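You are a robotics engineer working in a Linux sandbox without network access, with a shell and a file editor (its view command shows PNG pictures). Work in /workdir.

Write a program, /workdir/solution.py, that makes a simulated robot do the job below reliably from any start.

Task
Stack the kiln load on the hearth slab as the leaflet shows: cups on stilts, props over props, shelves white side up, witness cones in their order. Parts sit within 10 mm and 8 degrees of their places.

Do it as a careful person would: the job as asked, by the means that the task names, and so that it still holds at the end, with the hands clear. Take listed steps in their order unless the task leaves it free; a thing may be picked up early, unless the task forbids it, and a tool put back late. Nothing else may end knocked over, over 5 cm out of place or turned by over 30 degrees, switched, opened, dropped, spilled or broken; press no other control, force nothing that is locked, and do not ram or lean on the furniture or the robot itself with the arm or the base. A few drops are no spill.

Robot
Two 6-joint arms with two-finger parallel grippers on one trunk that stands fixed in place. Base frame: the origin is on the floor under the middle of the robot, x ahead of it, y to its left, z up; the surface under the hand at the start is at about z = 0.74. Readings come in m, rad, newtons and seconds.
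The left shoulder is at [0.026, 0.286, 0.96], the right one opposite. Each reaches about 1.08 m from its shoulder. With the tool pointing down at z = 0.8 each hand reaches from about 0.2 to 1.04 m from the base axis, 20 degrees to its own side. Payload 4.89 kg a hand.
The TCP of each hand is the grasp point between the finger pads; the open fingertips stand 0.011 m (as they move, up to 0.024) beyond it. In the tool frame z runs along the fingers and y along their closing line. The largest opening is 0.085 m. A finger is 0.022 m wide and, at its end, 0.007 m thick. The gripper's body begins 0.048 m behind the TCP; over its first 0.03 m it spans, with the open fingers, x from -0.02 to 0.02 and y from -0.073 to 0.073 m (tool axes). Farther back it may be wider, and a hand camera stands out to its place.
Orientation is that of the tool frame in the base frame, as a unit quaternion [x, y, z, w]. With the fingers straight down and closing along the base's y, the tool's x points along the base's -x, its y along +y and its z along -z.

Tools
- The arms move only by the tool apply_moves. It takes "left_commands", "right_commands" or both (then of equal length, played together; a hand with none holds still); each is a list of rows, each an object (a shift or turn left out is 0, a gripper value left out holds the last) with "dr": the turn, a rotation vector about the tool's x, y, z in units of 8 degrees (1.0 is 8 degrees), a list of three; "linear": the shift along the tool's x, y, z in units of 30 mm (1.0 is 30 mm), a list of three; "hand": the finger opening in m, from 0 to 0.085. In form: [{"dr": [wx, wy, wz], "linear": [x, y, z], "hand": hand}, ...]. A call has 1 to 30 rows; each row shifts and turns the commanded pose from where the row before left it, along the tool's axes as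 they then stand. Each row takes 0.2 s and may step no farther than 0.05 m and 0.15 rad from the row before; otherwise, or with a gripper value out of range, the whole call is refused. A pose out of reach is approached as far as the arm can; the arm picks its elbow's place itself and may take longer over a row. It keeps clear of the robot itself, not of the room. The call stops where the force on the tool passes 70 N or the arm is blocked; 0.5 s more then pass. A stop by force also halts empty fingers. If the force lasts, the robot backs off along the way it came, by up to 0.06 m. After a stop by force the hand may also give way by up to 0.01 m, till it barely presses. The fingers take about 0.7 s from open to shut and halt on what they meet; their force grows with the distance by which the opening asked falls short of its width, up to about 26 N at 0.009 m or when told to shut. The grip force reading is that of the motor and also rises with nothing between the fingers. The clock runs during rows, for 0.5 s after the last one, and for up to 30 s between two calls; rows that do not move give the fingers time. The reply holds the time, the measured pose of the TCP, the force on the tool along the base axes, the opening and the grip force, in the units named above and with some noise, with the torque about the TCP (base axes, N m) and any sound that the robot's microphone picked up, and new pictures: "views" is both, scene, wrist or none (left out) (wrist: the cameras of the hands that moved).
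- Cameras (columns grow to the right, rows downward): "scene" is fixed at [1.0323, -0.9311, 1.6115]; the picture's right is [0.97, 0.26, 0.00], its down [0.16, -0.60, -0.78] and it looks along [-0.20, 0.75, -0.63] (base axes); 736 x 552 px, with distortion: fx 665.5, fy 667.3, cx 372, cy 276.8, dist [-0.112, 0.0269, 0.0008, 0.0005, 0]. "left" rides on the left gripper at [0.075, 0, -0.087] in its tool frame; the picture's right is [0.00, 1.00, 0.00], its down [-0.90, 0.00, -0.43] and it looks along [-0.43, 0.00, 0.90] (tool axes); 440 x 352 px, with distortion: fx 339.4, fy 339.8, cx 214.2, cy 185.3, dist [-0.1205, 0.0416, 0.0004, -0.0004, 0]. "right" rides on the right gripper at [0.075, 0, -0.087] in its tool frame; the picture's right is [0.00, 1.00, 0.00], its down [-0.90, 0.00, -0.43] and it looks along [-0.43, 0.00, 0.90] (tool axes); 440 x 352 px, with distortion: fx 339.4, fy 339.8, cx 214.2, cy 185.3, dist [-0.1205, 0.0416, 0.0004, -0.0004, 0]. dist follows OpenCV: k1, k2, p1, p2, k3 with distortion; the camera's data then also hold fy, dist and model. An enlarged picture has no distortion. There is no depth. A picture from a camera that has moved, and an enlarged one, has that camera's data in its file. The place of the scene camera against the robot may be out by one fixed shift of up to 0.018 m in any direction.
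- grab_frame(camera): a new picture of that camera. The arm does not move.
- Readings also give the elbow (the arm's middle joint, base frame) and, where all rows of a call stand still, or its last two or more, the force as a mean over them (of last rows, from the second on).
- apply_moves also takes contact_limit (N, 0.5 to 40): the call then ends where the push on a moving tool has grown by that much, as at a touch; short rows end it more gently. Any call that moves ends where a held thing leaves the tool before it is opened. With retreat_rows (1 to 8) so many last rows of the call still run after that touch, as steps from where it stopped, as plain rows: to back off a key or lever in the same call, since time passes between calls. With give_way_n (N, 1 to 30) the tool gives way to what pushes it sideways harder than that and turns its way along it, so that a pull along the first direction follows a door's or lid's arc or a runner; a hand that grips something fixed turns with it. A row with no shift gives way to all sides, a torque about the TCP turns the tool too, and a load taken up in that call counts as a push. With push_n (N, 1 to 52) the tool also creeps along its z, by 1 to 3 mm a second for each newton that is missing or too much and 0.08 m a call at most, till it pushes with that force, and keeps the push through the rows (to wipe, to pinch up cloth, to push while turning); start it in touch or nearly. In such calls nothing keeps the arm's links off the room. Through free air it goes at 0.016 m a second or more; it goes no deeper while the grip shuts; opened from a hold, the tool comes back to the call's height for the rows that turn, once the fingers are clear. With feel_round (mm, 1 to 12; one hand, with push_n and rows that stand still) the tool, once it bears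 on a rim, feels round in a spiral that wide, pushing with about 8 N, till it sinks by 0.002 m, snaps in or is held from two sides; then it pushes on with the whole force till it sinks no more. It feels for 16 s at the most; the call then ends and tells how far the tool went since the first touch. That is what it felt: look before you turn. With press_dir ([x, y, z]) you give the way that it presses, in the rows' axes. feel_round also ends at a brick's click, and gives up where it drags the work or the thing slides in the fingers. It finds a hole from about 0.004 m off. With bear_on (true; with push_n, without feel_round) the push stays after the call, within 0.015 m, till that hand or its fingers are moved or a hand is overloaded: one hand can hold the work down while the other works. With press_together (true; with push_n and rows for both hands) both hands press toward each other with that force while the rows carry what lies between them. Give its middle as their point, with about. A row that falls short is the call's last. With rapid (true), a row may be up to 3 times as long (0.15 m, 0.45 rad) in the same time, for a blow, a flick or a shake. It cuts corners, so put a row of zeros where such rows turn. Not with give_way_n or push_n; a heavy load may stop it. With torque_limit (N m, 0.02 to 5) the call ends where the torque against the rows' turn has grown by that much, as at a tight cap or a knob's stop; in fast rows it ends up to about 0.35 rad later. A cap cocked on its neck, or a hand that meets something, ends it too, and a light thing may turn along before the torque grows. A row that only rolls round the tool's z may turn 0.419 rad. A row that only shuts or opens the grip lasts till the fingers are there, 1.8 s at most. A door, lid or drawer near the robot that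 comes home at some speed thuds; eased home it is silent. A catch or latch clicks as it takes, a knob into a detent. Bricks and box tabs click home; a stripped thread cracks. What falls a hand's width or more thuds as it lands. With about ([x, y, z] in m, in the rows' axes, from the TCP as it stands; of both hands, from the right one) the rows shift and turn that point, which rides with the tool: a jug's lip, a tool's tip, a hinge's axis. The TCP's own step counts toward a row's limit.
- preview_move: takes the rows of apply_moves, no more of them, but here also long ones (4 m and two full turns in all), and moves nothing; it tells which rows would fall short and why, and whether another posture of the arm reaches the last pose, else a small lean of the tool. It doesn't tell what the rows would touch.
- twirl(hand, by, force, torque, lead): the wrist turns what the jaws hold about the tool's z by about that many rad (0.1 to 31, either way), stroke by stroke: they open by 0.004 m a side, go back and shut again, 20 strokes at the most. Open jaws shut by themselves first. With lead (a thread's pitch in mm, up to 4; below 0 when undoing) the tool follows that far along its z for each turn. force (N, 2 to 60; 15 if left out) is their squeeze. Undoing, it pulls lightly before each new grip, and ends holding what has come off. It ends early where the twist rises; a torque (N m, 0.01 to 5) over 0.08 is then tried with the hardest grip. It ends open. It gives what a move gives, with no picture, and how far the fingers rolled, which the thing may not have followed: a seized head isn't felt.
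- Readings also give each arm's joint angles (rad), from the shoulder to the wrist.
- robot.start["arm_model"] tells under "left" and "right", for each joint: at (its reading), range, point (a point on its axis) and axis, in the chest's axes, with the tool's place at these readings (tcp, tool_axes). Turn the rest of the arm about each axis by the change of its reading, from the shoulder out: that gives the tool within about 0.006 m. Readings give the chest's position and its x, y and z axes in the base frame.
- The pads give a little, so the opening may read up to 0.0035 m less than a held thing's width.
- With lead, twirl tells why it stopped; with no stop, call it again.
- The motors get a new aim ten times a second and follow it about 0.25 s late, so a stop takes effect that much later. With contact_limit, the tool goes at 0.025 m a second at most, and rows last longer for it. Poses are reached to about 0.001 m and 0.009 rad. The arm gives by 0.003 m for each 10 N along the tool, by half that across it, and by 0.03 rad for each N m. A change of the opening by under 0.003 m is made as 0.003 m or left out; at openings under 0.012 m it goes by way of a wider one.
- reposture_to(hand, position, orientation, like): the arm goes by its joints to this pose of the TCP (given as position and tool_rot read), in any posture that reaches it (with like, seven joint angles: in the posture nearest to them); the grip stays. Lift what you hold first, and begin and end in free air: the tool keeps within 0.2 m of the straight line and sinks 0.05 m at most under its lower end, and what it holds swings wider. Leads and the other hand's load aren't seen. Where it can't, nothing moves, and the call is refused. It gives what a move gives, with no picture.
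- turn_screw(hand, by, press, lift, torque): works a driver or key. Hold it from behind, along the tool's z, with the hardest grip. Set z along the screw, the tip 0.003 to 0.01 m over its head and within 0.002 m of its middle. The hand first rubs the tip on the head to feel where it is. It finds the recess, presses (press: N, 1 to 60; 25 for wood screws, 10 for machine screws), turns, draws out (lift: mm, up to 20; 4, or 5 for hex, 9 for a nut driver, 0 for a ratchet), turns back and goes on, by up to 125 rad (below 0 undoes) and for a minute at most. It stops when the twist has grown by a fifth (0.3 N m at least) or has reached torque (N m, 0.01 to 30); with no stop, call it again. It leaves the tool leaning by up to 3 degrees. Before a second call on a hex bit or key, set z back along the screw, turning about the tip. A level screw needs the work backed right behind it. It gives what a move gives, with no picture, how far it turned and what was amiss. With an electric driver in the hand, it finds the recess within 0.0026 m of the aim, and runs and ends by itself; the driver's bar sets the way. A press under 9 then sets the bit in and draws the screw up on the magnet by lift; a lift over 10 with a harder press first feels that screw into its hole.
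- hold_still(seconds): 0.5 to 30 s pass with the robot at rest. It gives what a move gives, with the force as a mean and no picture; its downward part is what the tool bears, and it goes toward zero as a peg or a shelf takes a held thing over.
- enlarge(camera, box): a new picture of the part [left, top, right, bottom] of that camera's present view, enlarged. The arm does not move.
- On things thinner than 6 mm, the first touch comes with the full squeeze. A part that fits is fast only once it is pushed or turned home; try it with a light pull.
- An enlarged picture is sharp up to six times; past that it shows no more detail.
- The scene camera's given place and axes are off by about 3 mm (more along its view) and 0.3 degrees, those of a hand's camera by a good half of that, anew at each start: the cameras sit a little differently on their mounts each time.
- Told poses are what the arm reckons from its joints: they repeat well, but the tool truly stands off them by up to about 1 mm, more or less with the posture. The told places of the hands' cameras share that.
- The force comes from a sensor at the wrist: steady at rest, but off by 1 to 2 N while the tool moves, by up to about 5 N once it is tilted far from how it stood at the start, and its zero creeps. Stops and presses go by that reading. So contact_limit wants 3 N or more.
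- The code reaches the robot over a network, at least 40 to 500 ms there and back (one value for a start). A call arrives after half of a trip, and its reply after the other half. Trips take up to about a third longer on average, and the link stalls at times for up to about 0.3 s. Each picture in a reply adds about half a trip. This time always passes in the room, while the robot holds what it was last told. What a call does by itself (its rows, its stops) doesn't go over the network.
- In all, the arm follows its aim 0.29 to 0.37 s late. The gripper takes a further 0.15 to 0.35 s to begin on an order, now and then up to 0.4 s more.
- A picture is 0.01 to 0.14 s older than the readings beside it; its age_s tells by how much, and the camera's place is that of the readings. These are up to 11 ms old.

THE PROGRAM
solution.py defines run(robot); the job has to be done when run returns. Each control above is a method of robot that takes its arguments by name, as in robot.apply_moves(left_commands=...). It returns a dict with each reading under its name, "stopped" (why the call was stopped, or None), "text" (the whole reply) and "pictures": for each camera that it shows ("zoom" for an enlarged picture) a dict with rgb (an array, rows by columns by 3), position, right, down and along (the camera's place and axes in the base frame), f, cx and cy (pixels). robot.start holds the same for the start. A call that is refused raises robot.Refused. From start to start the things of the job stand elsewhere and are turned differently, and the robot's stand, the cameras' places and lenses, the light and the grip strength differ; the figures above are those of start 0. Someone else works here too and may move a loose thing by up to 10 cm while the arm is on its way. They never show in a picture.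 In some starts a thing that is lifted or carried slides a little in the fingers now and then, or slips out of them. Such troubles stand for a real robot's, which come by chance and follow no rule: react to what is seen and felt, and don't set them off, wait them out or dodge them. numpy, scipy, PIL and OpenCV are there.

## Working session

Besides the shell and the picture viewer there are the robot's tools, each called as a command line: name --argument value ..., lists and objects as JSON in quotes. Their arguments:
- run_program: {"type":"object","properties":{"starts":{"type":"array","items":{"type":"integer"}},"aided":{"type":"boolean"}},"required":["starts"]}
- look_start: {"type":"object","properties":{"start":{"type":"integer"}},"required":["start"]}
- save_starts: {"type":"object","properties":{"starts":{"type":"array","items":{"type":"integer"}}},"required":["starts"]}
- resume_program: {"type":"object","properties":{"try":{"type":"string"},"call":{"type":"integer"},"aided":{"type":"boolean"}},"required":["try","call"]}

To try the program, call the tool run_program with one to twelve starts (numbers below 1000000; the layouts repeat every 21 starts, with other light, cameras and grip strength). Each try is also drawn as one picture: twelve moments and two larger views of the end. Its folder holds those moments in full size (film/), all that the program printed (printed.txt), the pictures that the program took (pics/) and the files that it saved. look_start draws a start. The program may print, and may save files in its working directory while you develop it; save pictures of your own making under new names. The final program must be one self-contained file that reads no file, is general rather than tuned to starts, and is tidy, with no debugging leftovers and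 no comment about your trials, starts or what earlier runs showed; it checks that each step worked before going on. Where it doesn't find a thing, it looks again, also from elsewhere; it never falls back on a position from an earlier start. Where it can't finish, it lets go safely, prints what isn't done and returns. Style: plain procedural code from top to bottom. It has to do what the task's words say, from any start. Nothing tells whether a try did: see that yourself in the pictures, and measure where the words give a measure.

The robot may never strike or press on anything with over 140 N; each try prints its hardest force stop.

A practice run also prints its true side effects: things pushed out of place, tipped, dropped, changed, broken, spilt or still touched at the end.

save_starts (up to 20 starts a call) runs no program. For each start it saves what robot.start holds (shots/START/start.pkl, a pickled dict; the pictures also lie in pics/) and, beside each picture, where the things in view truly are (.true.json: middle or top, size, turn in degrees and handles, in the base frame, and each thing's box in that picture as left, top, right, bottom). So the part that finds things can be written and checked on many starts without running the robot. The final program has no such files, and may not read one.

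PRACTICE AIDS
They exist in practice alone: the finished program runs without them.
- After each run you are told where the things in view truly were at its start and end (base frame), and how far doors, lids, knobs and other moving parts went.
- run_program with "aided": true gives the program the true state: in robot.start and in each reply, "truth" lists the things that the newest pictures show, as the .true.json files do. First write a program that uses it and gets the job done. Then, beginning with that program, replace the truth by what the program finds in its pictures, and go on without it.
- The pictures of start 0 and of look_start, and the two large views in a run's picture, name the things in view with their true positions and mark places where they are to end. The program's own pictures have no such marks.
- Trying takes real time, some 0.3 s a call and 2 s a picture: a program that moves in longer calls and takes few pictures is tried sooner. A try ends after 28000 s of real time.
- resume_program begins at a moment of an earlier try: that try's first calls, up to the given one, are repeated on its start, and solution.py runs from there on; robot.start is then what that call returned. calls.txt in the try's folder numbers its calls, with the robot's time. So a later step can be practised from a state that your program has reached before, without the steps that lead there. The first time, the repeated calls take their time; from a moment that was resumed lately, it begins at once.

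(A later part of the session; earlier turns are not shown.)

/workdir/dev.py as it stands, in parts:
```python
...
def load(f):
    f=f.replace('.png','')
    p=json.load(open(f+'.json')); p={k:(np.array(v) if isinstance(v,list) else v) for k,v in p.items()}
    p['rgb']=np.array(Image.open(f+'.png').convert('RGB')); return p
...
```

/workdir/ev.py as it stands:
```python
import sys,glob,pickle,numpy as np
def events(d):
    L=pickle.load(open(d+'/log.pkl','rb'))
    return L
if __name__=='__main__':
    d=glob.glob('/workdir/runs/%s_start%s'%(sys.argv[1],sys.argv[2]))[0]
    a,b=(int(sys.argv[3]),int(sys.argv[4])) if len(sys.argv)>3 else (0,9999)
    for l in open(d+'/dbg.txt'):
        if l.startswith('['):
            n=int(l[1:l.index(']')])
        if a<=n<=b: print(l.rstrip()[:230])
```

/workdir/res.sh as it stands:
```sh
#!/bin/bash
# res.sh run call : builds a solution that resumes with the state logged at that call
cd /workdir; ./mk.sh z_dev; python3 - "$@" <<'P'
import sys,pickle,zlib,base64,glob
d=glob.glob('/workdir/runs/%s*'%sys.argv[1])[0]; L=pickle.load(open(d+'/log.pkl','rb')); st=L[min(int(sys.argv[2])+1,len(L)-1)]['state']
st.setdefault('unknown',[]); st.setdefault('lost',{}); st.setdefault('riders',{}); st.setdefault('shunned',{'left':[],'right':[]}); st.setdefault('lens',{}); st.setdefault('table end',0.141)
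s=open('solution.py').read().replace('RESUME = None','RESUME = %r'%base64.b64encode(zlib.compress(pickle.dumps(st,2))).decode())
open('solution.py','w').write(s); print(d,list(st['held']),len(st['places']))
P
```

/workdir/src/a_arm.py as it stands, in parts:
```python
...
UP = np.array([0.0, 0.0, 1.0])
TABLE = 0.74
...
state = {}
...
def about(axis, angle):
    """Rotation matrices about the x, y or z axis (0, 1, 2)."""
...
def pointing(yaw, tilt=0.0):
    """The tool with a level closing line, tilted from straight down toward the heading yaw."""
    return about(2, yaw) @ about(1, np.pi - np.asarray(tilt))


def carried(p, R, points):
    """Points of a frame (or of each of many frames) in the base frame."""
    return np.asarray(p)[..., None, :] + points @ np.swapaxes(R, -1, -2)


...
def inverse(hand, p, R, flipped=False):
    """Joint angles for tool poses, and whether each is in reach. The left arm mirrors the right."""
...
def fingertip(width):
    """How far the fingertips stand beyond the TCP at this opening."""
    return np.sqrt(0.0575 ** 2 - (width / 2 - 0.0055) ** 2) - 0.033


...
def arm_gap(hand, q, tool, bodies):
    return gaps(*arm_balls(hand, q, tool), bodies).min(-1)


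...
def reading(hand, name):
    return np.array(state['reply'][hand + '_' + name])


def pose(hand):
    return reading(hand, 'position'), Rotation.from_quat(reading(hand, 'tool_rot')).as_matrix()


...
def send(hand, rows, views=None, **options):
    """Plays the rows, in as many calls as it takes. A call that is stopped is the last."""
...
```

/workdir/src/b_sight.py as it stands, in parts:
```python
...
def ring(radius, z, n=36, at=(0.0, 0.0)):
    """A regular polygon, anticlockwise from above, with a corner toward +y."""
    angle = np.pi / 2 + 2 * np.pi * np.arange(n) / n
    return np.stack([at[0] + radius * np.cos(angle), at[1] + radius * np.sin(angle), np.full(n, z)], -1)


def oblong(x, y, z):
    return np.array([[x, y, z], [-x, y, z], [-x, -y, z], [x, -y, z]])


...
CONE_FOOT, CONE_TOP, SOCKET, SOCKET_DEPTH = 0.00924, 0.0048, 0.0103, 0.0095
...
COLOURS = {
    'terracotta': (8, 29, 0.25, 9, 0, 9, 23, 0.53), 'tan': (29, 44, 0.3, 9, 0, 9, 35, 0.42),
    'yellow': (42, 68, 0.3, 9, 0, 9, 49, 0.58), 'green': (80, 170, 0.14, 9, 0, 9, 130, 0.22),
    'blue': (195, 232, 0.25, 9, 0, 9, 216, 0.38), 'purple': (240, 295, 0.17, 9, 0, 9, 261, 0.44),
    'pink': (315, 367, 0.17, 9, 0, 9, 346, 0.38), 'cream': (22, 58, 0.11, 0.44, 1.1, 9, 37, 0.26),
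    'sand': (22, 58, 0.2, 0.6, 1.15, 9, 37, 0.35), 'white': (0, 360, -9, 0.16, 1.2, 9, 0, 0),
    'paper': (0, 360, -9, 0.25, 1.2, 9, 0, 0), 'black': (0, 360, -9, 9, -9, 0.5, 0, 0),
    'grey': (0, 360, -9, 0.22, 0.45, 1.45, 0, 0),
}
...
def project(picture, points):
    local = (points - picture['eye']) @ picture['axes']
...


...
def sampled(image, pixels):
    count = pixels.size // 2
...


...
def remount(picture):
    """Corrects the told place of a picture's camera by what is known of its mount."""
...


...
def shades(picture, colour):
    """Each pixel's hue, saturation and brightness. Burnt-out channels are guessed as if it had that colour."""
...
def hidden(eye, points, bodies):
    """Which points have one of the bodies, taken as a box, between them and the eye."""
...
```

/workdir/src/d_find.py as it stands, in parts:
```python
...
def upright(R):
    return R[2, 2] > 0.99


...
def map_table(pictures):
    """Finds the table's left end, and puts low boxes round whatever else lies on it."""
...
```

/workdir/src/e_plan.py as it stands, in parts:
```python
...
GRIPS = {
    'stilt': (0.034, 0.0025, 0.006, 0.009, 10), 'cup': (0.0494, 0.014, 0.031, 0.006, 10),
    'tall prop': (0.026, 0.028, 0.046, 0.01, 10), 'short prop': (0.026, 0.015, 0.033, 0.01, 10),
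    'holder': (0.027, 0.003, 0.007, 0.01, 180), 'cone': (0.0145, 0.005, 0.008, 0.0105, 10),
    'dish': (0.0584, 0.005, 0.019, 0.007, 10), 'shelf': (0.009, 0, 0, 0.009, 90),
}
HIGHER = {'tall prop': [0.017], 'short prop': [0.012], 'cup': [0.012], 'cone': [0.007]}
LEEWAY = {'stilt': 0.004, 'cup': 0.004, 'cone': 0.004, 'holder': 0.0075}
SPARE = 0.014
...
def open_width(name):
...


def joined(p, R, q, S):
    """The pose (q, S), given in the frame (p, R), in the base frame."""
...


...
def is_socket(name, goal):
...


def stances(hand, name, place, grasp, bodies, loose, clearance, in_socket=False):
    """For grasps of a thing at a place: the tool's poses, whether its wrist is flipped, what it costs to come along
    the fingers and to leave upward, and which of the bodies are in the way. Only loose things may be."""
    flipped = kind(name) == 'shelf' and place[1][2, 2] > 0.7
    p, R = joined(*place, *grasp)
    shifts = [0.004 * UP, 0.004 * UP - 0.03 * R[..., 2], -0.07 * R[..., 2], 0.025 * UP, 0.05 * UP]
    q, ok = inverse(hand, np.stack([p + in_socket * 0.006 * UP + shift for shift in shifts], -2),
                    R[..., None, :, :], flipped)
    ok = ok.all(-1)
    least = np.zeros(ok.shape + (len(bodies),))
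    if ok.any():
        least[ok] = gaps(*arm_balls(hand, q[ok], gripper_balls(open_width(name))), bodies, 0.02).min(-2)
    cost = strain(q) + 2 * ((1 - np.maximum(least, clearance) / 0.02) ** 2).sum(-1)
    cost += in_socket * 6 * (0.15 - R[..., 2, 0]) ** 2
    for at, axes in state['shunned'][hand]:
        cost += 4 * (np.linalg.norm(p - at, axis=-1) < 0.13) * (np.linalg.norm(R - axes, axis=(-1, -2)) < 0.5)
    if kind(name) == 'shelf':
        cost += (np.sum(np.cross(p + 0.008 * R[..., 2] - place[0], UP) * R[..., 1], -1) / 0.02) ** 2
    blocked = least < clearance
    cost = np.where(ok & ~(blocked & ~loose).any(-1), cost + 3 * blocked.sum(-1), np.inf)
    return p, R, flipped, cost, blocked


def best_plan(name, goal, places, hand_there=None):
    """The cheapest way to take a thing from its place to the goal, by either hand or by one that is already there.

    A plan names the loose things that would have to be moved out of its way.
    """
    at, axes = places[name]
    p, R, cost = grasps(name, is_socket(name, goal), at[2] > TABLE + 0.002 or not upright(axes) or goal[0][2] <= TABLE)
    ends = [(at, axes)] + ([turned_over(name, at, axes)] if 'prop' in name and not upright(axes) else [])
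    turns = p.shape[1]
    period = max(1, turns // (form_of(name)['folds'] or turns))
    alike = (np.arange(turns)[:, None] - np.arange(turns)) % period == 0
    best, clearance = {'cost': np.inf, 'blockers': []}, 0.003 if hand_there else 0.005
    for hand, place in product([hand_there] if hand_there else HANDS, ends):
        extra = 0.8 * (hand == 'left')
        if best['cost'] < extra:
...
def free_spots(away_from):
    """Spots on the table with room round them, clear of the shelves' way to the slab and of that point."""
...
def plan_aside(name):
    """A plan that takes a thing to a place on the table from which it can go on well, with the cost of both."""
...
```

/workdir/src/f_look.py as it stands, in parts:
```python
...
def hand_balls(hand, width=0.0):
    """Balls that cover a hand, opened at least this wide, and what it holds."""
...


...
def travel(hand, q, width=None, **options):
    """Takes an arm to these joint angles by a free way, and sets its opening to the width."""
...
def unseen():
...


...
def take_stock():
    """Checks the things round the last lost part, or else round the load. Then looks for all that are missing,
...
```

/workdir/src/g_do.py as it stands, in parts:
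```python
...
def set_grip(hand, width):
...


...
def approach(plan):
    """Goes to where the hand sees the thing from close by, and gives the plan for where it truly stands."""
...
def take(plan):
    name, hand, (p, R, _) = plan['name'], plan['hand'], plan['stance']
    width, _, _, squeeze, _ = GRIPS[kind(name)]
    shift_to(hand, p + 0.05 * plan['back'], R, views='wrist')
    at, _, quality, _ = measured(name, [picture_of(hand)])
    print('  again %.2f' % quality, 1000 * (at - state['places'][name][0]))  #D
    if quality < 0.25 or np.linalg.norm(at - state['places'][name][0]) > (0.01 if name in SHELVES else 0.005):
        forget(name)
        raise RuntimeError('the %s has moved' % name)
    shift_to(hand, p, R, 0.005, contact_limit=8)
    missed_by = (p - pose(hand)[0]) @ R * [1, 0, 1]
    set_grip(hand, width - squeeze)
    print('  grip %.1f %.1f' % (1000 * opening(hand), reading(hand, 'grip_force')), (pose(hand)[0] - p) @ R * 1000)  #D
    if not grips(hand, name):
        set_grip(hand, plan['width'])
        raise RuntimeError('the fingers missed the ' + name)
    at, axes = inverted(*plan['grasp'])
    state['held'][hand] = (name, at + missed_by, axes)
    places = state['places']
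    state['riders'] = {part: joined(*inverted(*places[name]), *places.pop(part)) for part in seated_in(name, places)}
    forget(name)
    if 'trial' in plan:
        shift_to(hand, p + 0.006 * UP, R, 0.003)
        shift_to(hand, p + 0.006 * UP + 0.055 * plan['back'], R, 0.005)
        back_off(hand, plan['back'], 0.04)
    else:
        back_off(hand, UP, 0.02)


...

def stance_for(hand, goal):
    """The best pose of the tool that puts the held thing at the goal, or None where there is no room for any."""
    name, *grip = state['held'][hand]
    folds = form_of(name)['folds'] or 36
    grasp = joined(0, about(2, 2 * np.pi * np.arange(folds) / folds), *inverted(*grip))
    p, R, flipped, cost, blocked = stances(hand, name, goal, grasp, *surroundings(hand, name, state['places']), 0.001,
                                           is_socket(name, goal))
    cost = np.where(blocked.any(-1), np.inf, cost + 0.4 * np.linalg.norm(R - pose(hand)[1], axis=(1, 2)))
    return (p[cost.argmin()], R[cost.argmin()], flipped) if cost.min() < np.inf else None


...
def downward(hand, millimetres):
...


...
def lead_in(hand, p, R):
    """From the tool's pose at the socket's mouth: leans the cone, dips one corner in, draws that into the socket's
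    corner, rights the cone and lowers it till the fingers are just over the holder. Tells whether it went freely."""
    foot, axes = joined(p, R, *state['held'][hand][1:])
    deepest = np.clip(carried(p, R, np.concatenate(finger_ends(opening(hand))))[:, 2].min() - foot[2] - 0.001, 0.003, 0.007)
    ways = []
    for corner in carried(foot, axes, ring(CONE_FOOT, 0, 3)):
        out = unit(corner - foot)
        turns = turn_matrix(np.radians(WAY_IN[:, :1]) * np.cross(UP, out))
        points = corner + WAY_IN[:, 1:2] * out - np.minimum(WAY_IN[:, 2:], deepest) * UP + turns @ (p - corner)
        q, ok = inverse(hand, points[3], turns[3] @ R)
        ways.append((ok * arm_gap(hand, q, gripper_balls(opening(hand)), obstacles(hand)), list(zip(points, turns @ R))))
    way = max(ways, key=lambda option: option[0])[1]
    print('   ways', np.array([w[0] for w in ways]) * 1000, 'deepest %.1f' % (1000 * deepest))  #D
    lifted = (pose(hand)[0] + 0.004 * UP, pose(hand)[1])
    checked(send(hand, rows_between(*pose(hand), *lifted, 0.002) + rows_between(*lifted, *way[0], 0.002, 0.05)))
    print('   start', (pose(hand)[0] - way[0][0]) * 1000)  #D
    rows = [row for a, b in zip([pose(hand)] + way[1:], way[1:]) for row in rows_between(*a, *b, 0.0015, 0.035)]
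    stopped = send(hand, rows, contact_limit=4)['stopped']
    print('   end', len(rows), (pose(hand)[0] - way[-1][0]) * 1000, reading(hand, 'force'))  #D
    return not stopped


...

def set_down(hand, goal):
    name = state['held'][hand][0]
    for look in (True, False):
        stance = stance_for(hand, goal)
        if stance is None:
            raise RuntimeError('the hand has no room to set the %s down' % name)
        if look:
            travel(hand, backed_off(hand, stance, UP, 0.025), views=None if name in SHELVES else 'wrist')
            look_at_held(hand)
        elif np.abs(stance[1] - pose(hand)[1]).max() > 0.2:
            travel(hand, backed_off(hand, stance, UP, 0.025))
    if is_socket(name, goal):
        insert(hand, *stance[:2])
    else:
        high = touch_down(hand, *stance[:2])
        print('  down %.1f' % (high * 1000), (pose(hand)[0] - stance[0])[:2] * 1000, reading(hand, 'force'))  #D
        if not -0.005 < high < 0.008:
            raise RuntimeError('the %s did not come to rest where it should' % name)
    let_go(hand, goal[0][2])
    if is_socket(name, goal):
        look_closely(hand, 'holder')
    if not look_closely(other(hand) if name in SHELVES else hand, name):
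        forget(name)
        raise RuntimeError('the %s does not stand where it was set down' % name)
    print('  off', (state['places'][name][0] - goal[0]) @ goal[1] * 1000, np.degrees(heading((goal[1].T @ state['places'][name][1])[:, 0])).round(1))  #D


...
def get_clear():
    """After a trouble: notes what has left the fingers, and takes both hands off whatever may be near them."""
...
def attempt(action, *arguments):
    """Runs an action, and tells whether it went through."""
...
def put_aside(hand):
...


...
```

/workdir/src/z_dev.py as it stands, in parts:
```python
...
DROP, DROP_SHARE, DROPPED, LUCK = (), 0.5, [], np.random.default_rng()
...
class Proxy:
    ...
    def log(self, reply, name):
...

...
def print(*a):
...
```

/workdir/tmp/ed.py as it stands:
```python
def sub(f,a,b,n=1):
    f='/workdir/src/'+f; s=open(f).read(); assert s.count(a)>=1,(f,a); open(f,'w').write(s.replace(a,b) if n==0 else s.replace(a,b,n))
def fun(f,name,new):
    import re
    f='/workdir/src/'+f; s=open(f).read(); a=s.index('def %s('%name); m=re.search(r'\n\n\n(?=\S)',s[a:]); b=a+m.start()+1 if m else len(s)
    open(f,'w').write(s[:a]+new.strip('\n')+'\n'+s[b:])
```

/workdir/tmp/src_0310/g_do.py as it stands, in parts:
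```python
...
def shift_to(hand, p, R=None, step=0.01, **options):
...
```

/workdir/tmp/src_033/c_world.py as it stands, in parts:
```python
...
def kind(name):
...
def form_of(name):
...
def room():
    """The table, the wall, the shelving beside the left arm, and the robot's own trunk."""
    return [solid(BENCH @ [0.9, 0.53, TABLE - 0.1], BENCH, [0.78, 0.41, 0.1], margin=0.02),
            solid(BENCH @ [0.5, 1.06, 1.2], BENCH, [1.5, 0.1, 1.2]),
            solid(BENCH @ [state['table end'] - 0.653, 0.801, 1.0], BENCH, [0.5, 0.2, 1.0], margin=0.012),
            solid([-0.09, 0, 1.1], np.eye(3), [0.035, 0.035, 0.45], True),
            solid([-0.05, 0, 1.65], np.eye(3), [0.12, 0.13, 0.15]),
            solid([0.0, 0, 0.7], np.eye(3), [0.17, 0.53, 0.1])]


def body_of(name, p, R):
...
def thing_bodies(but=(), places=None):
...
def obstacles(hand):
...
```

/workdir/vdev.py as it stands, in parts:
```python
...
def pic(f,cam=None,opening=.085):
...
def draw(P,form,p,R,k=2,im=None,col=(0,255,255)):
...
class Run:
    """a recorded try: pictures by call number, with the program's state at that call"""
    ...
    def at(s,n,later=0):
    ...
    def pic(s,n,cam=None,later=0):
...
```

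```bash
cd /workdir && cat > hold.py <<'E'
from vdev import *
import sys
np.set_printoptions(precision=1,suppress=True,linewidth=200)
for d in sorted(glob.glob('/workdir/runs/%s_start*'%sys.argv[1])):
    L=pickle.load(open(d+'/log.pkl','rb')); s=[t for t in L[0]['truth'] if t['name']=='hearth slab'][0]; Rs=S.about(2,np.radians(s['yaw'])); last=None; o=[]
    for n,r in enumerate(L):
        for t in r.get('truth') or []:
            if t['name']=='cone holder' and abs(t['centre'][2]-.85)<.0015:
                x=(np.array(t['centre'])-s['centre'])@Rs*1000-[0,-11.5,0]
                if last is None or np.linalg.norm(x-last)>1.3:
                    o.append('%d%s%s'%(n,''.join(v[0][:2] for v in r['state']['held'].values()),x[:2])); last=x
    print(d[-4:],' '.join(o))
E
python3 hold.py 039; python3 ev.py 039 110 190 285 | grep -vE "again|grip|held" | cut -c1-150 | head -50
```

```text
t107 167ho[2.1 0.9] 184ye[ 0.7 -0.5] 201pi[ 2.1 -0.5]
t109 172ho[ 0.4 -0.7] 190ye[-0.4 -1.3] 227[ 0.8 -2.9]
t110 184ho[1.7 0.8] 201ye[3.2 0.8] 219pi[ 5.3 -0. ] 226pi[ 7.4 -0.8] 243pu[ 9.5 -0.2]
t111 135ho[1.  0.1] 152ye[0.3 0.9]
t112 148ho[2.1 2.3] 200pu[4.2 1.6]
t113 
t119 162ho[-0.   0.2] 178ye[1.4 0.2] 196pi[2.8 0.2] 213pu[ 4.9 -0.5]
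t120 136ho[ 0.7 -0.5] 137[-0.7 -0.5] 170pi[ 2.1 -1.9]
t121 172ho[-0.7  0.9] 190ye[0.  1.6] 227pu[-2.1  0.9]
t123 135ho[-0.4  0.1] 169pi[ 1.  -0.1] 186pu[ 2.2 -1.7]
t124 
t125 148ho[-1.4  0.3] 164ye[0.8 0.7] 183pi[2.2 0.5]
[190]   look 0.96 [-0.5  0.2 -0. ] [-0. -0.  0.]
[198]    level 0.2
[199]    rim 0.87 0.82 holder [ 0.2 -1.5  0.1] cone [-0.5  0.4 -0.1] to go [-0.3 -5.3  0. ] [-0.2 -0.5  1.9]
[199]    ways [1.9 2.9 0. ] deepest 3.8
[200]    start [-0.2 -0.7  0.7]
[201]    end 17 [ 0.  -0.1 -0.3] [ 0.1 -1.   1.2]
[204]   look 0.83 [ 1.4 -0.4  0. ] [ 0.  -0.   0.6]
[205]   look 0.56 [-1.3  0.6  0. ] [-0. -0. -0.]
[205]   off [ 1.7 -1.4  0. ] 120.9
[205] pink cone right 2.1 tilt 12
[207]   look 0.93 [-0.4 -0.5  0. ] [-0. -0.  0.]
[216]    level 1.0
[217]    rim 0.89 0.87 holder [-0.6  1.4  0. ] cone [-0.1  0.8 -1. ] to go [-2.8  2.6 -0. ] [-0.1  1.  -0.5]
[217]    ways [ 5.  -0.   0.3] deepest 4.2
[218]    start [0.2 0.3 0.4]
[219]    end 17 [ 0.2 -0.8 -0.1] [ 0.8 -0.4  0.4]
[223]    level -0.3
[224]    rim 0.91 0.86 holder [ 1.  -1.9  0. ] cone [-0.2  0.2  0.3] to go [-1.4  0.2 -0. ] [-0.2  0.1 -0.4]
[224]    ways [ 4.7 -0.   0.6] deepest 3.9
[225]    start [ 0.  -0.1  0.2]
[226]    end 16 [ 0.2 -0.6  0.1] [ 0.3  0.2 -0.1]
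[229]   look 0.91 [ 1.1 -2.1  0. ] [ 0.   0.  -0.4]
[230]   look 0.74 [-1.1  1.8  0. ] [-0.   0.   0.9]
[230]   off [ 2.1 -1.2  0. ] -120.1
[230] purple cone right 2.9 tilt 24
[232]   look 0.90 [-0.2  1.1  0. ] [ 0.  -0.   3.7]
[240]    level 0.4
[241]    rim 0.45 0.78 holder [ 1.9 -0.  -0. ] cone [ 0.1  0.6 -0.4] to go [-1.8  1.1 -0. ] [0.5 0.1 0.4]
[241]    ways [ 5.2 -0.  -2.6] deepest 4.1
[242]    start [-0.7  0.  -0.4]
[243]    end 16 [ 0.  -0.8  0. ] [ 0.3 -0.1 -0.1]
[245]   look 0.00 [ 0.6 -1.3 -0. ] [-0.  -0.   0.6]
[246]   look 0.73 [0.5 0.9 0. ] [0.  0.  0.1]
[246]   off [2.5 1.5 0. ] -119.7
[246] first short prop right 0.1 tilt 24
[247]   look 0.86 [ 2.  2. -0.] [ 0. -0. -0.]
[255]   down 0.8 [-0.8  0.2] [ 0.4 -1.2  1. ]
[257]   look 0.80 [ 0.3  0.3 -0. ] [ 0. -0.  0.]
[257]   off [-0.7 -0.2 -0. ] 69.5
[257] second short prop right 0.0 tilt 0
[258]   look 0.86 [ 0.8  1.9 -0. ] [0. 0. 0.]
[266]   down 0.8 [-0.2 -0.3] [-0.3  0.6  0.4]
[268]   look 0.82 [ 0.3  0.4 -0. ] [0. 0. 0.]
[268]   off [-0.1  0.1 -0. ] 150.3
[268] third short prop right 0.0 tilt 0
[269]   look 0.87 [ 1.8 -0.1 -0. ] [ 0. -0.  0.]
[277]   down 0.3 [-0.2  0.1] [-0.2  0.3  0. ]
[279]   look 0.82 [-0.2 -0.3 -0. ] [ 0. -0.  0.]
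[279]   off [-0.1 -0.3 -0. ] 60.3
[282]    check slab 0.32 0.69 [-0.2 -0.4 -0. ]
```

```bash
cd /workdir && cat > tmp/t8.py <<'E'
from vdev import *
from multiprocessing import Pool
cv2.setNumThreads(1)
def one(d):
    r=Run(os.path.basename(d)); o=[]
    if len(r.L)<24: return ''
    ks=[k for k in range(1,22) if r.L[k].get('pictures')==['right']]
    pics=[r.pic(k) for k in ks]; r.at(22)
    for P in pics: S.remount(P)
    for c in S.state['clutter']:
        pts=S.carried(c['centre']*[1,1,0]+[0,0,.74],c['R'],S.oblong(*(c['half'][:2]*.3),0)); v=[]
        for P in pics:
            px=S.project(P,pts); ok=(S.sampled(P['free'],px)>0)&~S.hidden(P['eye'],pts+.004*S.UP,S.thing_bodies())
            if ok.all(): v.append([S.sampled(np.ascontiguousarray(x),px).mean() for x in S.shades(P,'grey')[1:]])
        b=c['centre']@S.BENCH
        if v and np.median(v,0)[0]<.35: o.append('(%.2f %.2f %dx%d s%.2f v%.2f)'%(*b[:2],*(2000*c['half'][:2]),*np.median(v,0)))
    return d[-3:]+' n%d '%len(S.state['clutter'])+' '.join(o)
with Pool(2) as p:
    for o in p.imap(one,sorted(glob.glob('runs/03[39]_*'))): print(o)
E
OMP_NUM_THREADS=1 python3 -c "exec(open('tmp/t8.py').read())"
```

```text
t65 n5 
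t66 n5 
t67 n6 (0.40 0.88 33x12 s0.04 v1.59)
t68 n6 (1.07 0.88 39x9 s0.06 v1.52)
t69 n0 
t70 n5 
t71 n5 
t72 n7 (0.23 0.76 21x33 s0.30 v0.62) (1.04 0.42 27x24 s0.10 v0.35)
t73 n6 (0.33 0.77 24x12 s0.33 v0.48)
t74 n5 
t75 n6 (1.07 0.87 57x9 s0.05 v1.53)
t76 n7 (1.04 0.42 27x30 s0.14 v0.26) (0.97 0.42 24x27 s0.11 v0.29)
107 n7 (1.03 0.42 18x18 s0.19 v0.25)
109 n6 (0.40 0.89 21x12 s0.03 v1.57)
110 n5 
111 n5 
112 n6 (1.05 0.42 21x15 s0.15 v0.30)
113 n7 (1.04 0.42 30x26 s0.08 v0.32) (0.97 0.42 24x24 s0.08 v0.34)
119 n8 (1.07 0.86 87x9 s0.04 v1.57) (0.34 0.77 27x33 s0.34 v0.54) (0.33 0.60 15x18 s0.30 v0.47)
120 n6 (1.06 0.86 78x12 s0.04 v1.56)
121 n10 (0.74 0.88 48x12 s0.05 v1.53) (0.26 0.85 45x18 s0.33 v0.59) (0.20 0.66 18x30 s0.34 v0.52)
123 n5 (0.40 0.65 15x21 s0.27 v0.56)

125 n6 (0.28 0.84 21x15 s0.32 v0.47)
```

```bash
cd /workdir && cat > tmp/t8.py <<'E'
from vdev import *
from multiprocessing import Pool
cv2.setNumThreads(1)
def one(d):
    r=Run(os.path.basename(d)); o=[]
    if len(r.L)<24: return ''
    ks=[k for k in range(1,22) if r.L[k].get('pictures')==['right']]
    pics=[r.pic(k) for k in ks]; r.at(22)
    for P in pics: S.remount(P)
    for col in ((0, 360, -9, 0.22, 0.45, 1.45, 0, 0),(0, 360, -9, 0.38, 0.4, 1.45, 0, 0)):
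        S.COLOURS['grey']=col
        for P in pics: P['maps']={}
        S.map_table(pics); o.append('end %.4f n%d'%(S.state['table end'],len(S.state['clutter'])))
    o+=['(%.2f %.2f %dx%d)'%(*(c['centre']@S.BENCH)[:2],*(2000*c['half'][:2])) for c in S.state['clutter'] if (c['centre']@S.BENCH)[0]<.93]
    return d[-3:]+' '+' '.join(o)
with Pool(2) as p:
    for o in p.imap(one,sorted(glob.glob('runs/03[39]_*'))): print(o)
E
OMP_NUM_THREADS=1 python3 -c "exec(open('tmp/t8.py').read())"
```

```text
t65 end 0.1390 n5 end 0.1383 n5 (0.74 0.48 39x129)
t66 end 0.1400 n5 end 0.1387 n5 (0.74 0.48 39x129)
t67 end 0.1402 n6 end 0.1388 n6 (0.40 0.88 33x12) (0.74 0.48 36x129)
t68 end 0.1395 n6 end 0.1386 n6 (0.74 0.48 39x129)
t69 end 0.1392 n23 end 0.1382 n24 (0.69 0.85 15x70) (0.23 0.73 27x39) (0.84 0.67 67x21) (0.32 0.63 27x24) (0.42 0.63 30x27) (0.79 0.65 154x41) (0.83 0.60 66x30) (0.22 0.58 24x27) (0.32 0.56 30x27) (0.60 0.54 21x24) (0.63 0.51 24x15) (0.59 0.51 30x42) (0.22 0.50 15x18) (0.31 0.49 15x21) (0.55 0.57 177x173) (0.74 0.48 36x132) (0.68 0.43 15x21) (0.69 0.40 15x21) (0.38 0.37 27x24) (0.53 0.33 48x55)
t70 end 0.1416 n5 end 0.1393 n5 (0.74 0.48 131x35)
t71 end 0.1391 n5 end 0.1373 n5 (0.74 0.48 39x132)
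t72 end 0.1398 n7 end 0.1387 n5 (0.74 0.48 129x40)
t73 end 0.1419 n6 end 0.1405 n5 (0.74 0.48 36x132)
t74 end 0.1393 n5 end 0.1385 n5 (0.74 0.48 36x129)
t75 end 0.1418 n6 end 0.1407 n6 (0.74 0.48 131x35)
t76 end 0.1390 n7 end 0.1381 n7 (0.74 0.48 39x132)
107 end 0.1422 n7 end 0.1400 n5 (0.74 0.48 131x35)
109 end 0.1390 n6 end 0.1373 n6 (0.40 0.89 21x12) (0.74 0.48 132x37)
110 end 0.1410 n5 end 0.1390 n5 (0.74 0.48 129x37)
111 end 0.1394 n5 end 0.1384 n5 (0.74 0.48 36x132)
112 end 0.1411 n6 end 0.1391 n5 (0.74 0.48 131x35)
113 end 0.1408 n7 end 0.1390 n5 (0.74 0.48 39x132)
119 end 0.1416 n8 end 0.1397 n6 (0.74 0.48 39x132)
120 end 0.1391 n6 end 0.1377 n6 (0.74 0.48 39x132)
121 end 0.1419 n10 end 0.1406 n7 (0.74 0.88 48x12) (0.32 0.86 69x18) (0.74 0.48 131x35)
123 end 0.1908 n5 end 0.1897 n3 (0.79 0.48 36x135)

125 end 0.1410 n6 end 0.1388 n5 (0.74 0.48 36x132)
```

```bash
cd /workdir && python3 - <<'E'
exec(open('tmp/ed.py').read())
sub('b_sight.py',"'grey': (0, 360, -9, 0.22, 0.45, 1.45, 0, 0)","'grey': (0, 360, -9, 0.38, 0.4, 1.45, 0, 0)")
sub('c_world.py',"- 0.653,","- 0.6517,")
sub('e_plan.py',"'holder': 0.0075}","'holder': 0.006}")
sub('g_do.py',"""    return not stopped
""","""    return not stopped or pose(hand)[0][2] < way[-1][0][2] + 0.001
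""")
sub('g_do.py',"""def set_down(hand, goal):
    name = state['held'][hand][0]
""","""def set_down(hand, goal):
    name = state['held'][hand][0]
    if name == 'holder' and not state['riders']:
        goal = joined(*goal, -CONES_PUSH, np.eye(3))
""")
sub('g_do.py',"""

def stance_for(""","""# How far that tends to push the holder, in its own frame.
CONES_PUSH = np.array([0.002, 0.0, 0.0])


def stance_for(""")
fun('e_plan.py','grasps','''
def lies_flat(name, place):
    return kind(name) == 'cone' and abs(place[1][2, 2]) < 0.3


def grasps(name, place, goal):
    """Tool poses in a thing's frame and what they cost, by kind of grasp and by turn round the thing.

    A cone turns in the fingers unless it is held square; one that lies flat can only be nipped by its lower edges.
    A thing in an awkward spot may have to be taken higher up.
    """
    width, low, contact, _, step = GRIPS[kind(name)]
    turns = about(2, np.radians(np.arange(0, 360, step)))
    found = []
    if kind(name) == 'shelf':
        for aside, skew, depth, side in product(np.arange(-4, 5) * 0.012, np.radians(np.arange(-60, 61, 10)),
                                                (0.012, 0.005, -0.002), (-1, 1)):
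            R = pointing(np.pi / 2 + skew, np.pi / 2) @ about(2, side * np.pi / 2)
            found.append(([aside, -0.08, width / 2] + min(depth, 0.04 - 0.02 * np.tan(abs(skew))) * R[:, 2], R,
                          (aside / 0.03) ** 2 + skew ** 2 + 50 * (0.012 - depth)))
    elif lies_flat(name, place):
        for tilt in np.radians([35, -35, 45, -45, 55, -55, -65]):
            R, depth = pointing(0.0, tilt), 0.0038 - 0.011 * np.cos(tilt)
            tip = [np.sign(tilt) * depth, 0, 0.003 + 0.011 * np.sin(abs(tilt))]
            found.append((tip - fingertip(width) * R[:, 2], R, 0.0))
    else:
        awkward = place[0][2] > TABLE + 0.002 or not upright(place[1]) or goal[0][2] <= TABLE
        rises = [0.0] + (HIGHER.get(kind(name), []) if awkward else [])
        for rise, tilt in product(rises, np.radians([0, 12, -12, 24, -24, 35, -35, 45, -45, 55, -55, -65, -75, -82])):
            R, height = pointing(0.0, tilt), low + rise + 0.011 * np.sin(abs(tilt))
            past = np.clip((contact - height) * np.tan(abs(tilt)), min(0.008, 0.013 * abs(tilt)), 0.014)
            for depth, risk in [(past, 0.0), (0.003, 1.0)][:1 + (abs(tilt) > 0.7)]:
                found.append(([np.sign(tilt) * depth, 0, height] - fingertip(width) * R[:, 2], R,
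                              0.8 * tilt ** 2 + risk + 100 * rise))
    p, R, cost = (np.array(column) for column in zip(*found))
    p, R = joined(0, turns, p[:, None], R[:, None])
    cost = cost[:, None] + np.zeros(len(turns))
    if kind(name) == 'cone':
        reach = turns[..., 1] @ ring(CONE_FOOT, 0, 3).T
        p += (reach.max(1) + reach.min(1))[:, None] / 2 * turns[..., 1]
        skew = np.ptp(reach, axis=1) - 1.5 * CONE_FOOT
        cost += np.where(is_socket(name, goal) & (skew > 0.0001), np.inf, 300 * skew)
    if lies_flat(name, place):
        cost[:, np.abs((place[1] @ turns)[:, 2, 1]) > 0.09] = np.inf
    return p, R, cost
''')
sub('e_plan.py',"""    p, R, cost = grasps(name, is_socket(name, goal), at[2] > TABLE + 0.002 or not upright(axes) or goal[0][2] <= TABLE)""","""    p, R, cost = grasps(name, places[name], goal)""")
sub('e_plan.py',"shifts = [0.004 * UP, 0.004 * UP - 0.03 * R[..., 2], -0.07 * R[..., 2], 0.025 * UP, 0.05 * UP]","""lift = (0.008 if lies_flat(name, place) else 0.004) * UP
    shifts = [lift, lift - 0.03 * R[..., 2], -0.07 * R[..., 2], 0.025 * UP, 0.05 * UP]""")
sub('g_do.py',"""    shift_to(hand, p, R, 0.005, contact_limit=8)
""","""    if lies_flat(name, state['places'][name]):
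        shift_to(hand, p + 0.004 * UP, R, 0.005, contact_limit=8)
        send(hand, downward(hand, 7), contact_limit=3)
        print('  touch', 1000 * (pose(hand)[0] - p), reading(hand, 'force'))  #D
    else:
        shift_to(hand, p, R, 0.005, contact_limit=8)
""")
E
cat > src/z_top.py <<'E'


def topple(name, lean=1.0):
    """practice: lets a part fall over on a free spot"""
    spot = next(free_spots(state['places'][name][0]))
    plan = best_plan(name, (spot, np.eye(3)), state['places'])
    plan = approach(plan)
    take(plan)
    hand = plan['hand']
    for k in range(200):
        R = pointing(LUCK.uniform(-1, 2.5), LUCK.choice([-1, 1]) * lean)
        R = R @ about(2, 0)
        p = spot + 0.05 * UP
        q, ok = inverse(hand, p, R)
        part = joined(p, R, *state['held'][hand][1:])
        if ok and part[1][2, 2] < np.cos(0.75) and arm_gap(hand, q, hand_balls(hand), obstacles(hand)) > 0.008:
            break
    travel(hand, q)
    set_grip(hand, open_width(name))
    get_clear()


def stack():
    for name in TOPPLE:
        print('TOPPLE', name)
        if not attempt(topple, name):
            break
        for k in range(5):
            try:
                if state['held']:
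                    put_aside(next(iter(state['held'])))
                elif unseen():
                    take_stock()
                elif not upright(state['places'][name][1]):
                    plan = plan_aside(name)
                    print('plan', plan['cost'], plan.get('hand'), 'stance' in plan and 'tilt %.0f' % np.degrees(np.arccos(-plan['stance'][1][2, 2] * 0.99999)))
                    plan = approach(plan)
                    take(plan)
                    set_down(plan['hand'], plan['goal'])
            except Exception as e:
                print('Trouble', e, '' if isinstance(e, RuntimeError) else traceback.format_exc())
                attempt(get_clear)
        if unseen() or not upright(state['places'][name][1]):
            print('LEFT', name)
            state['places'].setdefault(name, state['lost'][name])


TOPPLE = ['yellow cone', 'first tall prop', 'pink cone', 'first short prop', 'purple cone']
E
sed -i 's/mk.sh z_dev;/mk.sh z_dev $3;/' res.sh; ./res.sh 039_start119 21 z_top; sed -n 20,24p runs/039_start119/calls.txt
```

```text
/workdir/runs/039_start119 [] 20
20 82.0 s apply_moves
21 83.7 s apply_moves
22 116.7 s apply_moves
23 117.1 s enlarge
24 119.0 s apply_moves
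```

resume_program --try "039_start119" --call 21 --aided true

```text
start 119: the program ran to its end; ended at 336 s after 75 calls; force stops 0; side effects: ks tall2 is still touched; picture: runs/040_start119/film.png
truly, at the start (base frame, m): hearth slab middle [0.806, 0.028, 0.755], turned -45.0 degrees; tall kiln prop middle [0.667, -0.028, 0.772], turned -44.0 degrees; short kiln prop middle [0.748, 0.305, 0.765], turned 108.0 degrees; tall kiln prop middle [0.7, 0.238, 0.772], turned -103.0 degrees; short kiln prop middle [0.481, 0.144, 0.765], turned -165.0 degrees; tall kiln prop middle [0.508, 0.185, 0.772], turned -43.0 degrees; short kiln prop middle [0.68, 0.177, 0.765], turned 148.0 degrees; kiln stilt middle [0.654, -0.113, 0.746], turned 68.0 degrees; chalky espresso cup middle [0.614, 0.193, 0.761], turned -143.0 degrees; kiln stilt middle [0.579, -0.078, 0.746], turned 135.0 degrees; chalky espresso cup middle [0.635, 0.11, 0.761], turned 43.0 degrees; kiln shelf middle [1.006, -0.155, 0.826], turned 135.0 degrees; kiln shelf middle [1.037, -0.192, 0.826], turned 135.0 degrees; cone holder middle [0.725, -0.092, 0.746], turned -54.0 degrees; witness cone middle [0.62, -0.153, 0.76], turned -129.0 degrees; witness cone middle [0.674, -0.163, 0.76], turned 15.0 degrees
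truly, at the end (base frame, m): hearth slab middle [0.806, 0.028, 0.755], turned -45.0 degrees; tall kiln prop middle [0.667, -0.028, 0.772], turned -44.0 degrees; short kiln prop middle [0.748, 0.305, 0.765], turned 108.0 degrees; tall kiln prop middle [0.7, 0.238, 0.772], turned -103.0 degrees; short kiln prop middle [0.481, 0.144, 0.765], turned -165.0 degrees; tall kiln prop middle [0.44, -0.172, 0.774], turned 156.0 degrees; short kiln prop middle [0.68, 0.177, 0.765], turned 148.0 degrees; kiln stilt middle [0.654, -0.113, 0.746], turned 68.0 degrees; chalky espresso cup middle [0.614, 0.193, 0.761], turned -143.0 degrees; kiln stilt middle [0.579, -0.078, 0.746], turned 135.0 degrees; chalky espresso cup middle [0.635, 0.11, 0.761], turned 43.0 degrees; kiln shelf middle [1.006, -0.155, 0.826], turned 135.0 degrees; kiln shelf middle [1.037, -0.192, 0.826], turned 135.0 degrees; cone holder middle [0.725, -0.092, 0.746], turned -54.0 degrees; witness cone middle [0.341, -0.032, 0.76], turned -121.0 degrees; witness cone middle [0.674, -0.163, 0.76], turned 15.0 degrees
[25] Trouble the yellow cone has left the fingers 
[65] Trouble the first tall prop did not come to rest where it should 
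[68] Trouble the first tall prop did not come to rest where it should 
[71] Trouble the first tall prop did not come to rest where it should 
tack()
    ~~~~~^^
  File "solution.py", line 2061, in stack
    if unseen() or not upright(state['places'][name][1]):
                               ~~~~~~~~~~~~~~~^^^^^^
KeyError: 'first tall prop'
```

```bash
cd /workdir && python3 ev.py 040 119 | cut -c1-150 | head -64; python3 - <<'E'
from vdev import *
r=Run('040_start119')
for n in range(8,75):
    for t in r.L[n].get('truth') or []:
        if 'right_position' in r.L[n] and np.linalg.norm(np.array(t['centre'])-r.L[n]['right_position'])<.05 and (20<n<34 or 55<n<67): print(n,t['name'][-6:],t['centre'],t['tilt'],t['yaw'],r.L[n]['right_opening'],r.L[n]['right_grip_force'])
E
```

```text
[0] TOPPLE yellow cone
[2]   look 0.93 [-0.4  0.1 -0. ] [-0.   0.   2.8]
[3]   again 0.93 [ 0.1  0.1 -0. ]
[5]   grip 12.2 18.4 [-0.  -0.  -0.1]
[13]    check first stilt 0.85 1.00 [ 0.8  3.  -0. ]
[13]    check pink cone 0.89 1.00 [2.4 2.6 0. ]
[13]    found yellow cone 0.79 [ 444.2 -190.   744.7] tilt 96
[13]    looked 0 []
[13] plan 3.2848256355304732 right tilt 61
[15]   look 0.78 [ 0.4  0.3 -0. ] [ 0.  -0.   0.6]
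[16]   again 0.91 [ 0.3  0.3 -0. ]
[18]   touch [ 0.4  0.8 -1.1] [ 2.1 -2.6  1.6]
[19]   grip 11.5 17.1 [-1.4 -0.2 -0.4]
[22]   held 0.56 False [0.2 0.1 0.2] [-0.  -1.1  0. ] open 11.5
[25] Trouble the yellow cone has left the fingers
[30]    check second tall prop 0.82 1.00 [ 2.4  2.5 -0. ]
[30]    check pink cone 0.90 1.00 [3.4 1.2 0. ]
[30]    check purple cone 0.89 0.50 [3.7 1.3 0. ]
[30]    found yellow cone 0.79 [ 384.9 -132.6  744.8] tilt 97
[30]    looked 0 []
[30] plan 3.2650121803259107 right tilt 62
[32]   look 0.77 [ 0.9  0.4 -0. ] [-0.  -0.  -0.6]
[33]   again 0.88 [-0.3  0.1 -0. ]
[35]   touch [ 0.5  0.2 -1.4] [-4.1  2.8  2.3]
[36]   grip 11.5 19.4 [-1.1  0.4  0.4]
[39]   held 0.59 False [-0.6  0.3 -0. ] [ 0.1 -0.9 -0. ] open 11.5
[42]   down 0.7 [-0.1 -0.2] [ 1.7 -1.6  0.3]
[45]   look 0.93 [ 1.3 -4.5  0. ] [ 0.   0.  -0.7]
[45]   off [ 1.3 -4.5  0. ] -0.8
[45] TOPPLE first tall prop
[46]   look 0.87 [1.3 0.5 0. ] [-0.  0.  0.]
[47]   again 0.88 [-0.1  0.1  0. ]
[49]   grip 24.8 28.4 [ 0.  -0.2 -0.2]
[57]    check green cup 0.89 0.46 [2.5 3.3 0. ]
[57]    check second tall prop 0.84 1.00 [ 2.8  2.7 -0. ]
[57]    check holder 0.92 0.47 [3.5 2.8 0. ]
[57]    check yellow cone 0.90 1.00 [-1.6  2.8  0. ]
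[57]    check purple cone 0.89 0.71 [2.9 2.2 0. ]
[57]    found first tall prop 0.79 [ 406.6 -124.9  753. ] tilt 90
[57]    looked 0 []
[57] plan 2.4730239132987775 right tilt 45
[58]   look 0.94 [0.2 0.6 0. ] [-0.   0.  -0.1]
[59]   again 0.94 [-0.3 -0.3  0. ]
[61]   grip 24.1 28.2 [-0.6 -0.   0.8]
[63]   held 0.31 False [ 0.  -0.2  0.1] [-0.  1.  0.] open 24.5
[65]   down 20.6 [ 0.2 -0.8] [-2.2  0.6  0.9]
[65] Trouble the first tall prop did not come to rest where it should
[66]   held 0.31 False [ 0.3 -0.3  0.3] [-0.   1.4  0. ] open 24.5
[68]   down 20.7 [ 0.4 -0.2] [-2.3  2.   0.7]
[68] Trouble the first tall prop did not come to rest where it should
[69]   held 0.27 False [-0.  -0.2 -0.4] [-0. -1.  0.] open 24.5
[71]   down 20.7 [0.9 0.1] [-2.3  2.   1.3]
[71] Trouble the first tall prop did not come to rest where it should
[72]   held 0.33 False [-0.1 -0.2  0.1] [-0.   1.7  0. ] open 24.5
[74]   down 20.5 [0.3 0.1] [-2.7  2.   0.9]
[74] Trouble the first tall prop did not come to rest where it should
[74] CRASH Traceback (most recent call last):
  File "solution.py", line 2004, in run
    stack()
    ~~~~~^^
  File "solution.py", line 2061, in stack
    if unseen() or not upright(state['places'][name][1]):
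                               ~~~~~~~~~~~~~~~^^^^^^
KeyError: 'first tall prop'
21 s cone [0.372, -0.115, 0.813] 2 -80.0 0.0115 17.2
22 s cone [0.371, -0.114, 0.784] 2 -81.0 0.0115 17.4
23 s cone [0.371, -0.113, 0.779] 2 -81.0 0.0115 17.4
24 s cone [0.371, -0.114, 0.764] 1 -81.0 0.0115 17.2
60 n prop [0.407, -0.125, 0.752] 90 134.0 0.04 0.0
61 n prop [0.406, -0.125, 0.752] 90 135.0 0.0241 28.2
62 n prop [0.406, -0.125, 0.772] 90 135.0 0.0241 28.2
63 n prop [0.473, -0.202, 0.779] 12 135.0 0.0245 28.6
64 n prop [0.473, -0.203, 0.774] 12 135.0 0.0245 28.3
65 n prop [0.473, -0.203, 0.774] 12 135.0 0.0245 29.0
66 n prop [0.428, -0.158, 0.778] 11 145.0 0.0245 28.3
```

```bash
cd /workdir && python3 - <<'E'
from vdev import *
np.set_printoptions(precision=1,suppress=True,linewidth=200)
r=Run('040_start119'); ims=[]
for n in (22,39,63):
    P=r.pic(n); name,*g=S.state['held']['right']; ims.append(draw(P,S.form_of(name),*S.joined(*S.pose('right'),*g),1.3))
Image.fromarray(np.hstack(ims)).save('tmp/v.png')
for n in (61,62,63,64):
    r.at(n); p,R=S.pose('right'); t=[t for t in r.L[n]['truth'] if np.linalg.norm(t['centre']-p)<.06][0]
    print(n,r.L[n]['t'],(t['centre']-p)@R*1000,R[:,2]*100,t['tilt'],r.L[n]['right_force'], S.state['held'] and 1000*S.body_of('first tall prop',*S.state['held']['right'][1:])['centre'])
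E
```

```text
61 311.0 [ 5.   0.3 24.9] [-53.8 -46.3 -70.5] 90 [0.4, 0.4, 1.3] {}
62 312.5 [ 5.3 -0.  24.7] [-53.7 -46.  -70.7] 90 [0.0, -0.4, 0.2] [ 5.   0.  23.4]
63 319.6 [10.  -2.  45.2] [ 24.4  66.5 -70.6] 12 [-2.4, 1.1, -0.5] [ 5.   0.  23.4]
64 321.0 [10.7 -2.5 44.9] [ 24.6  66.6 -70.4] 12 [-2.6, 1.3, 1.8] [ 5.   0.  23.4]
```

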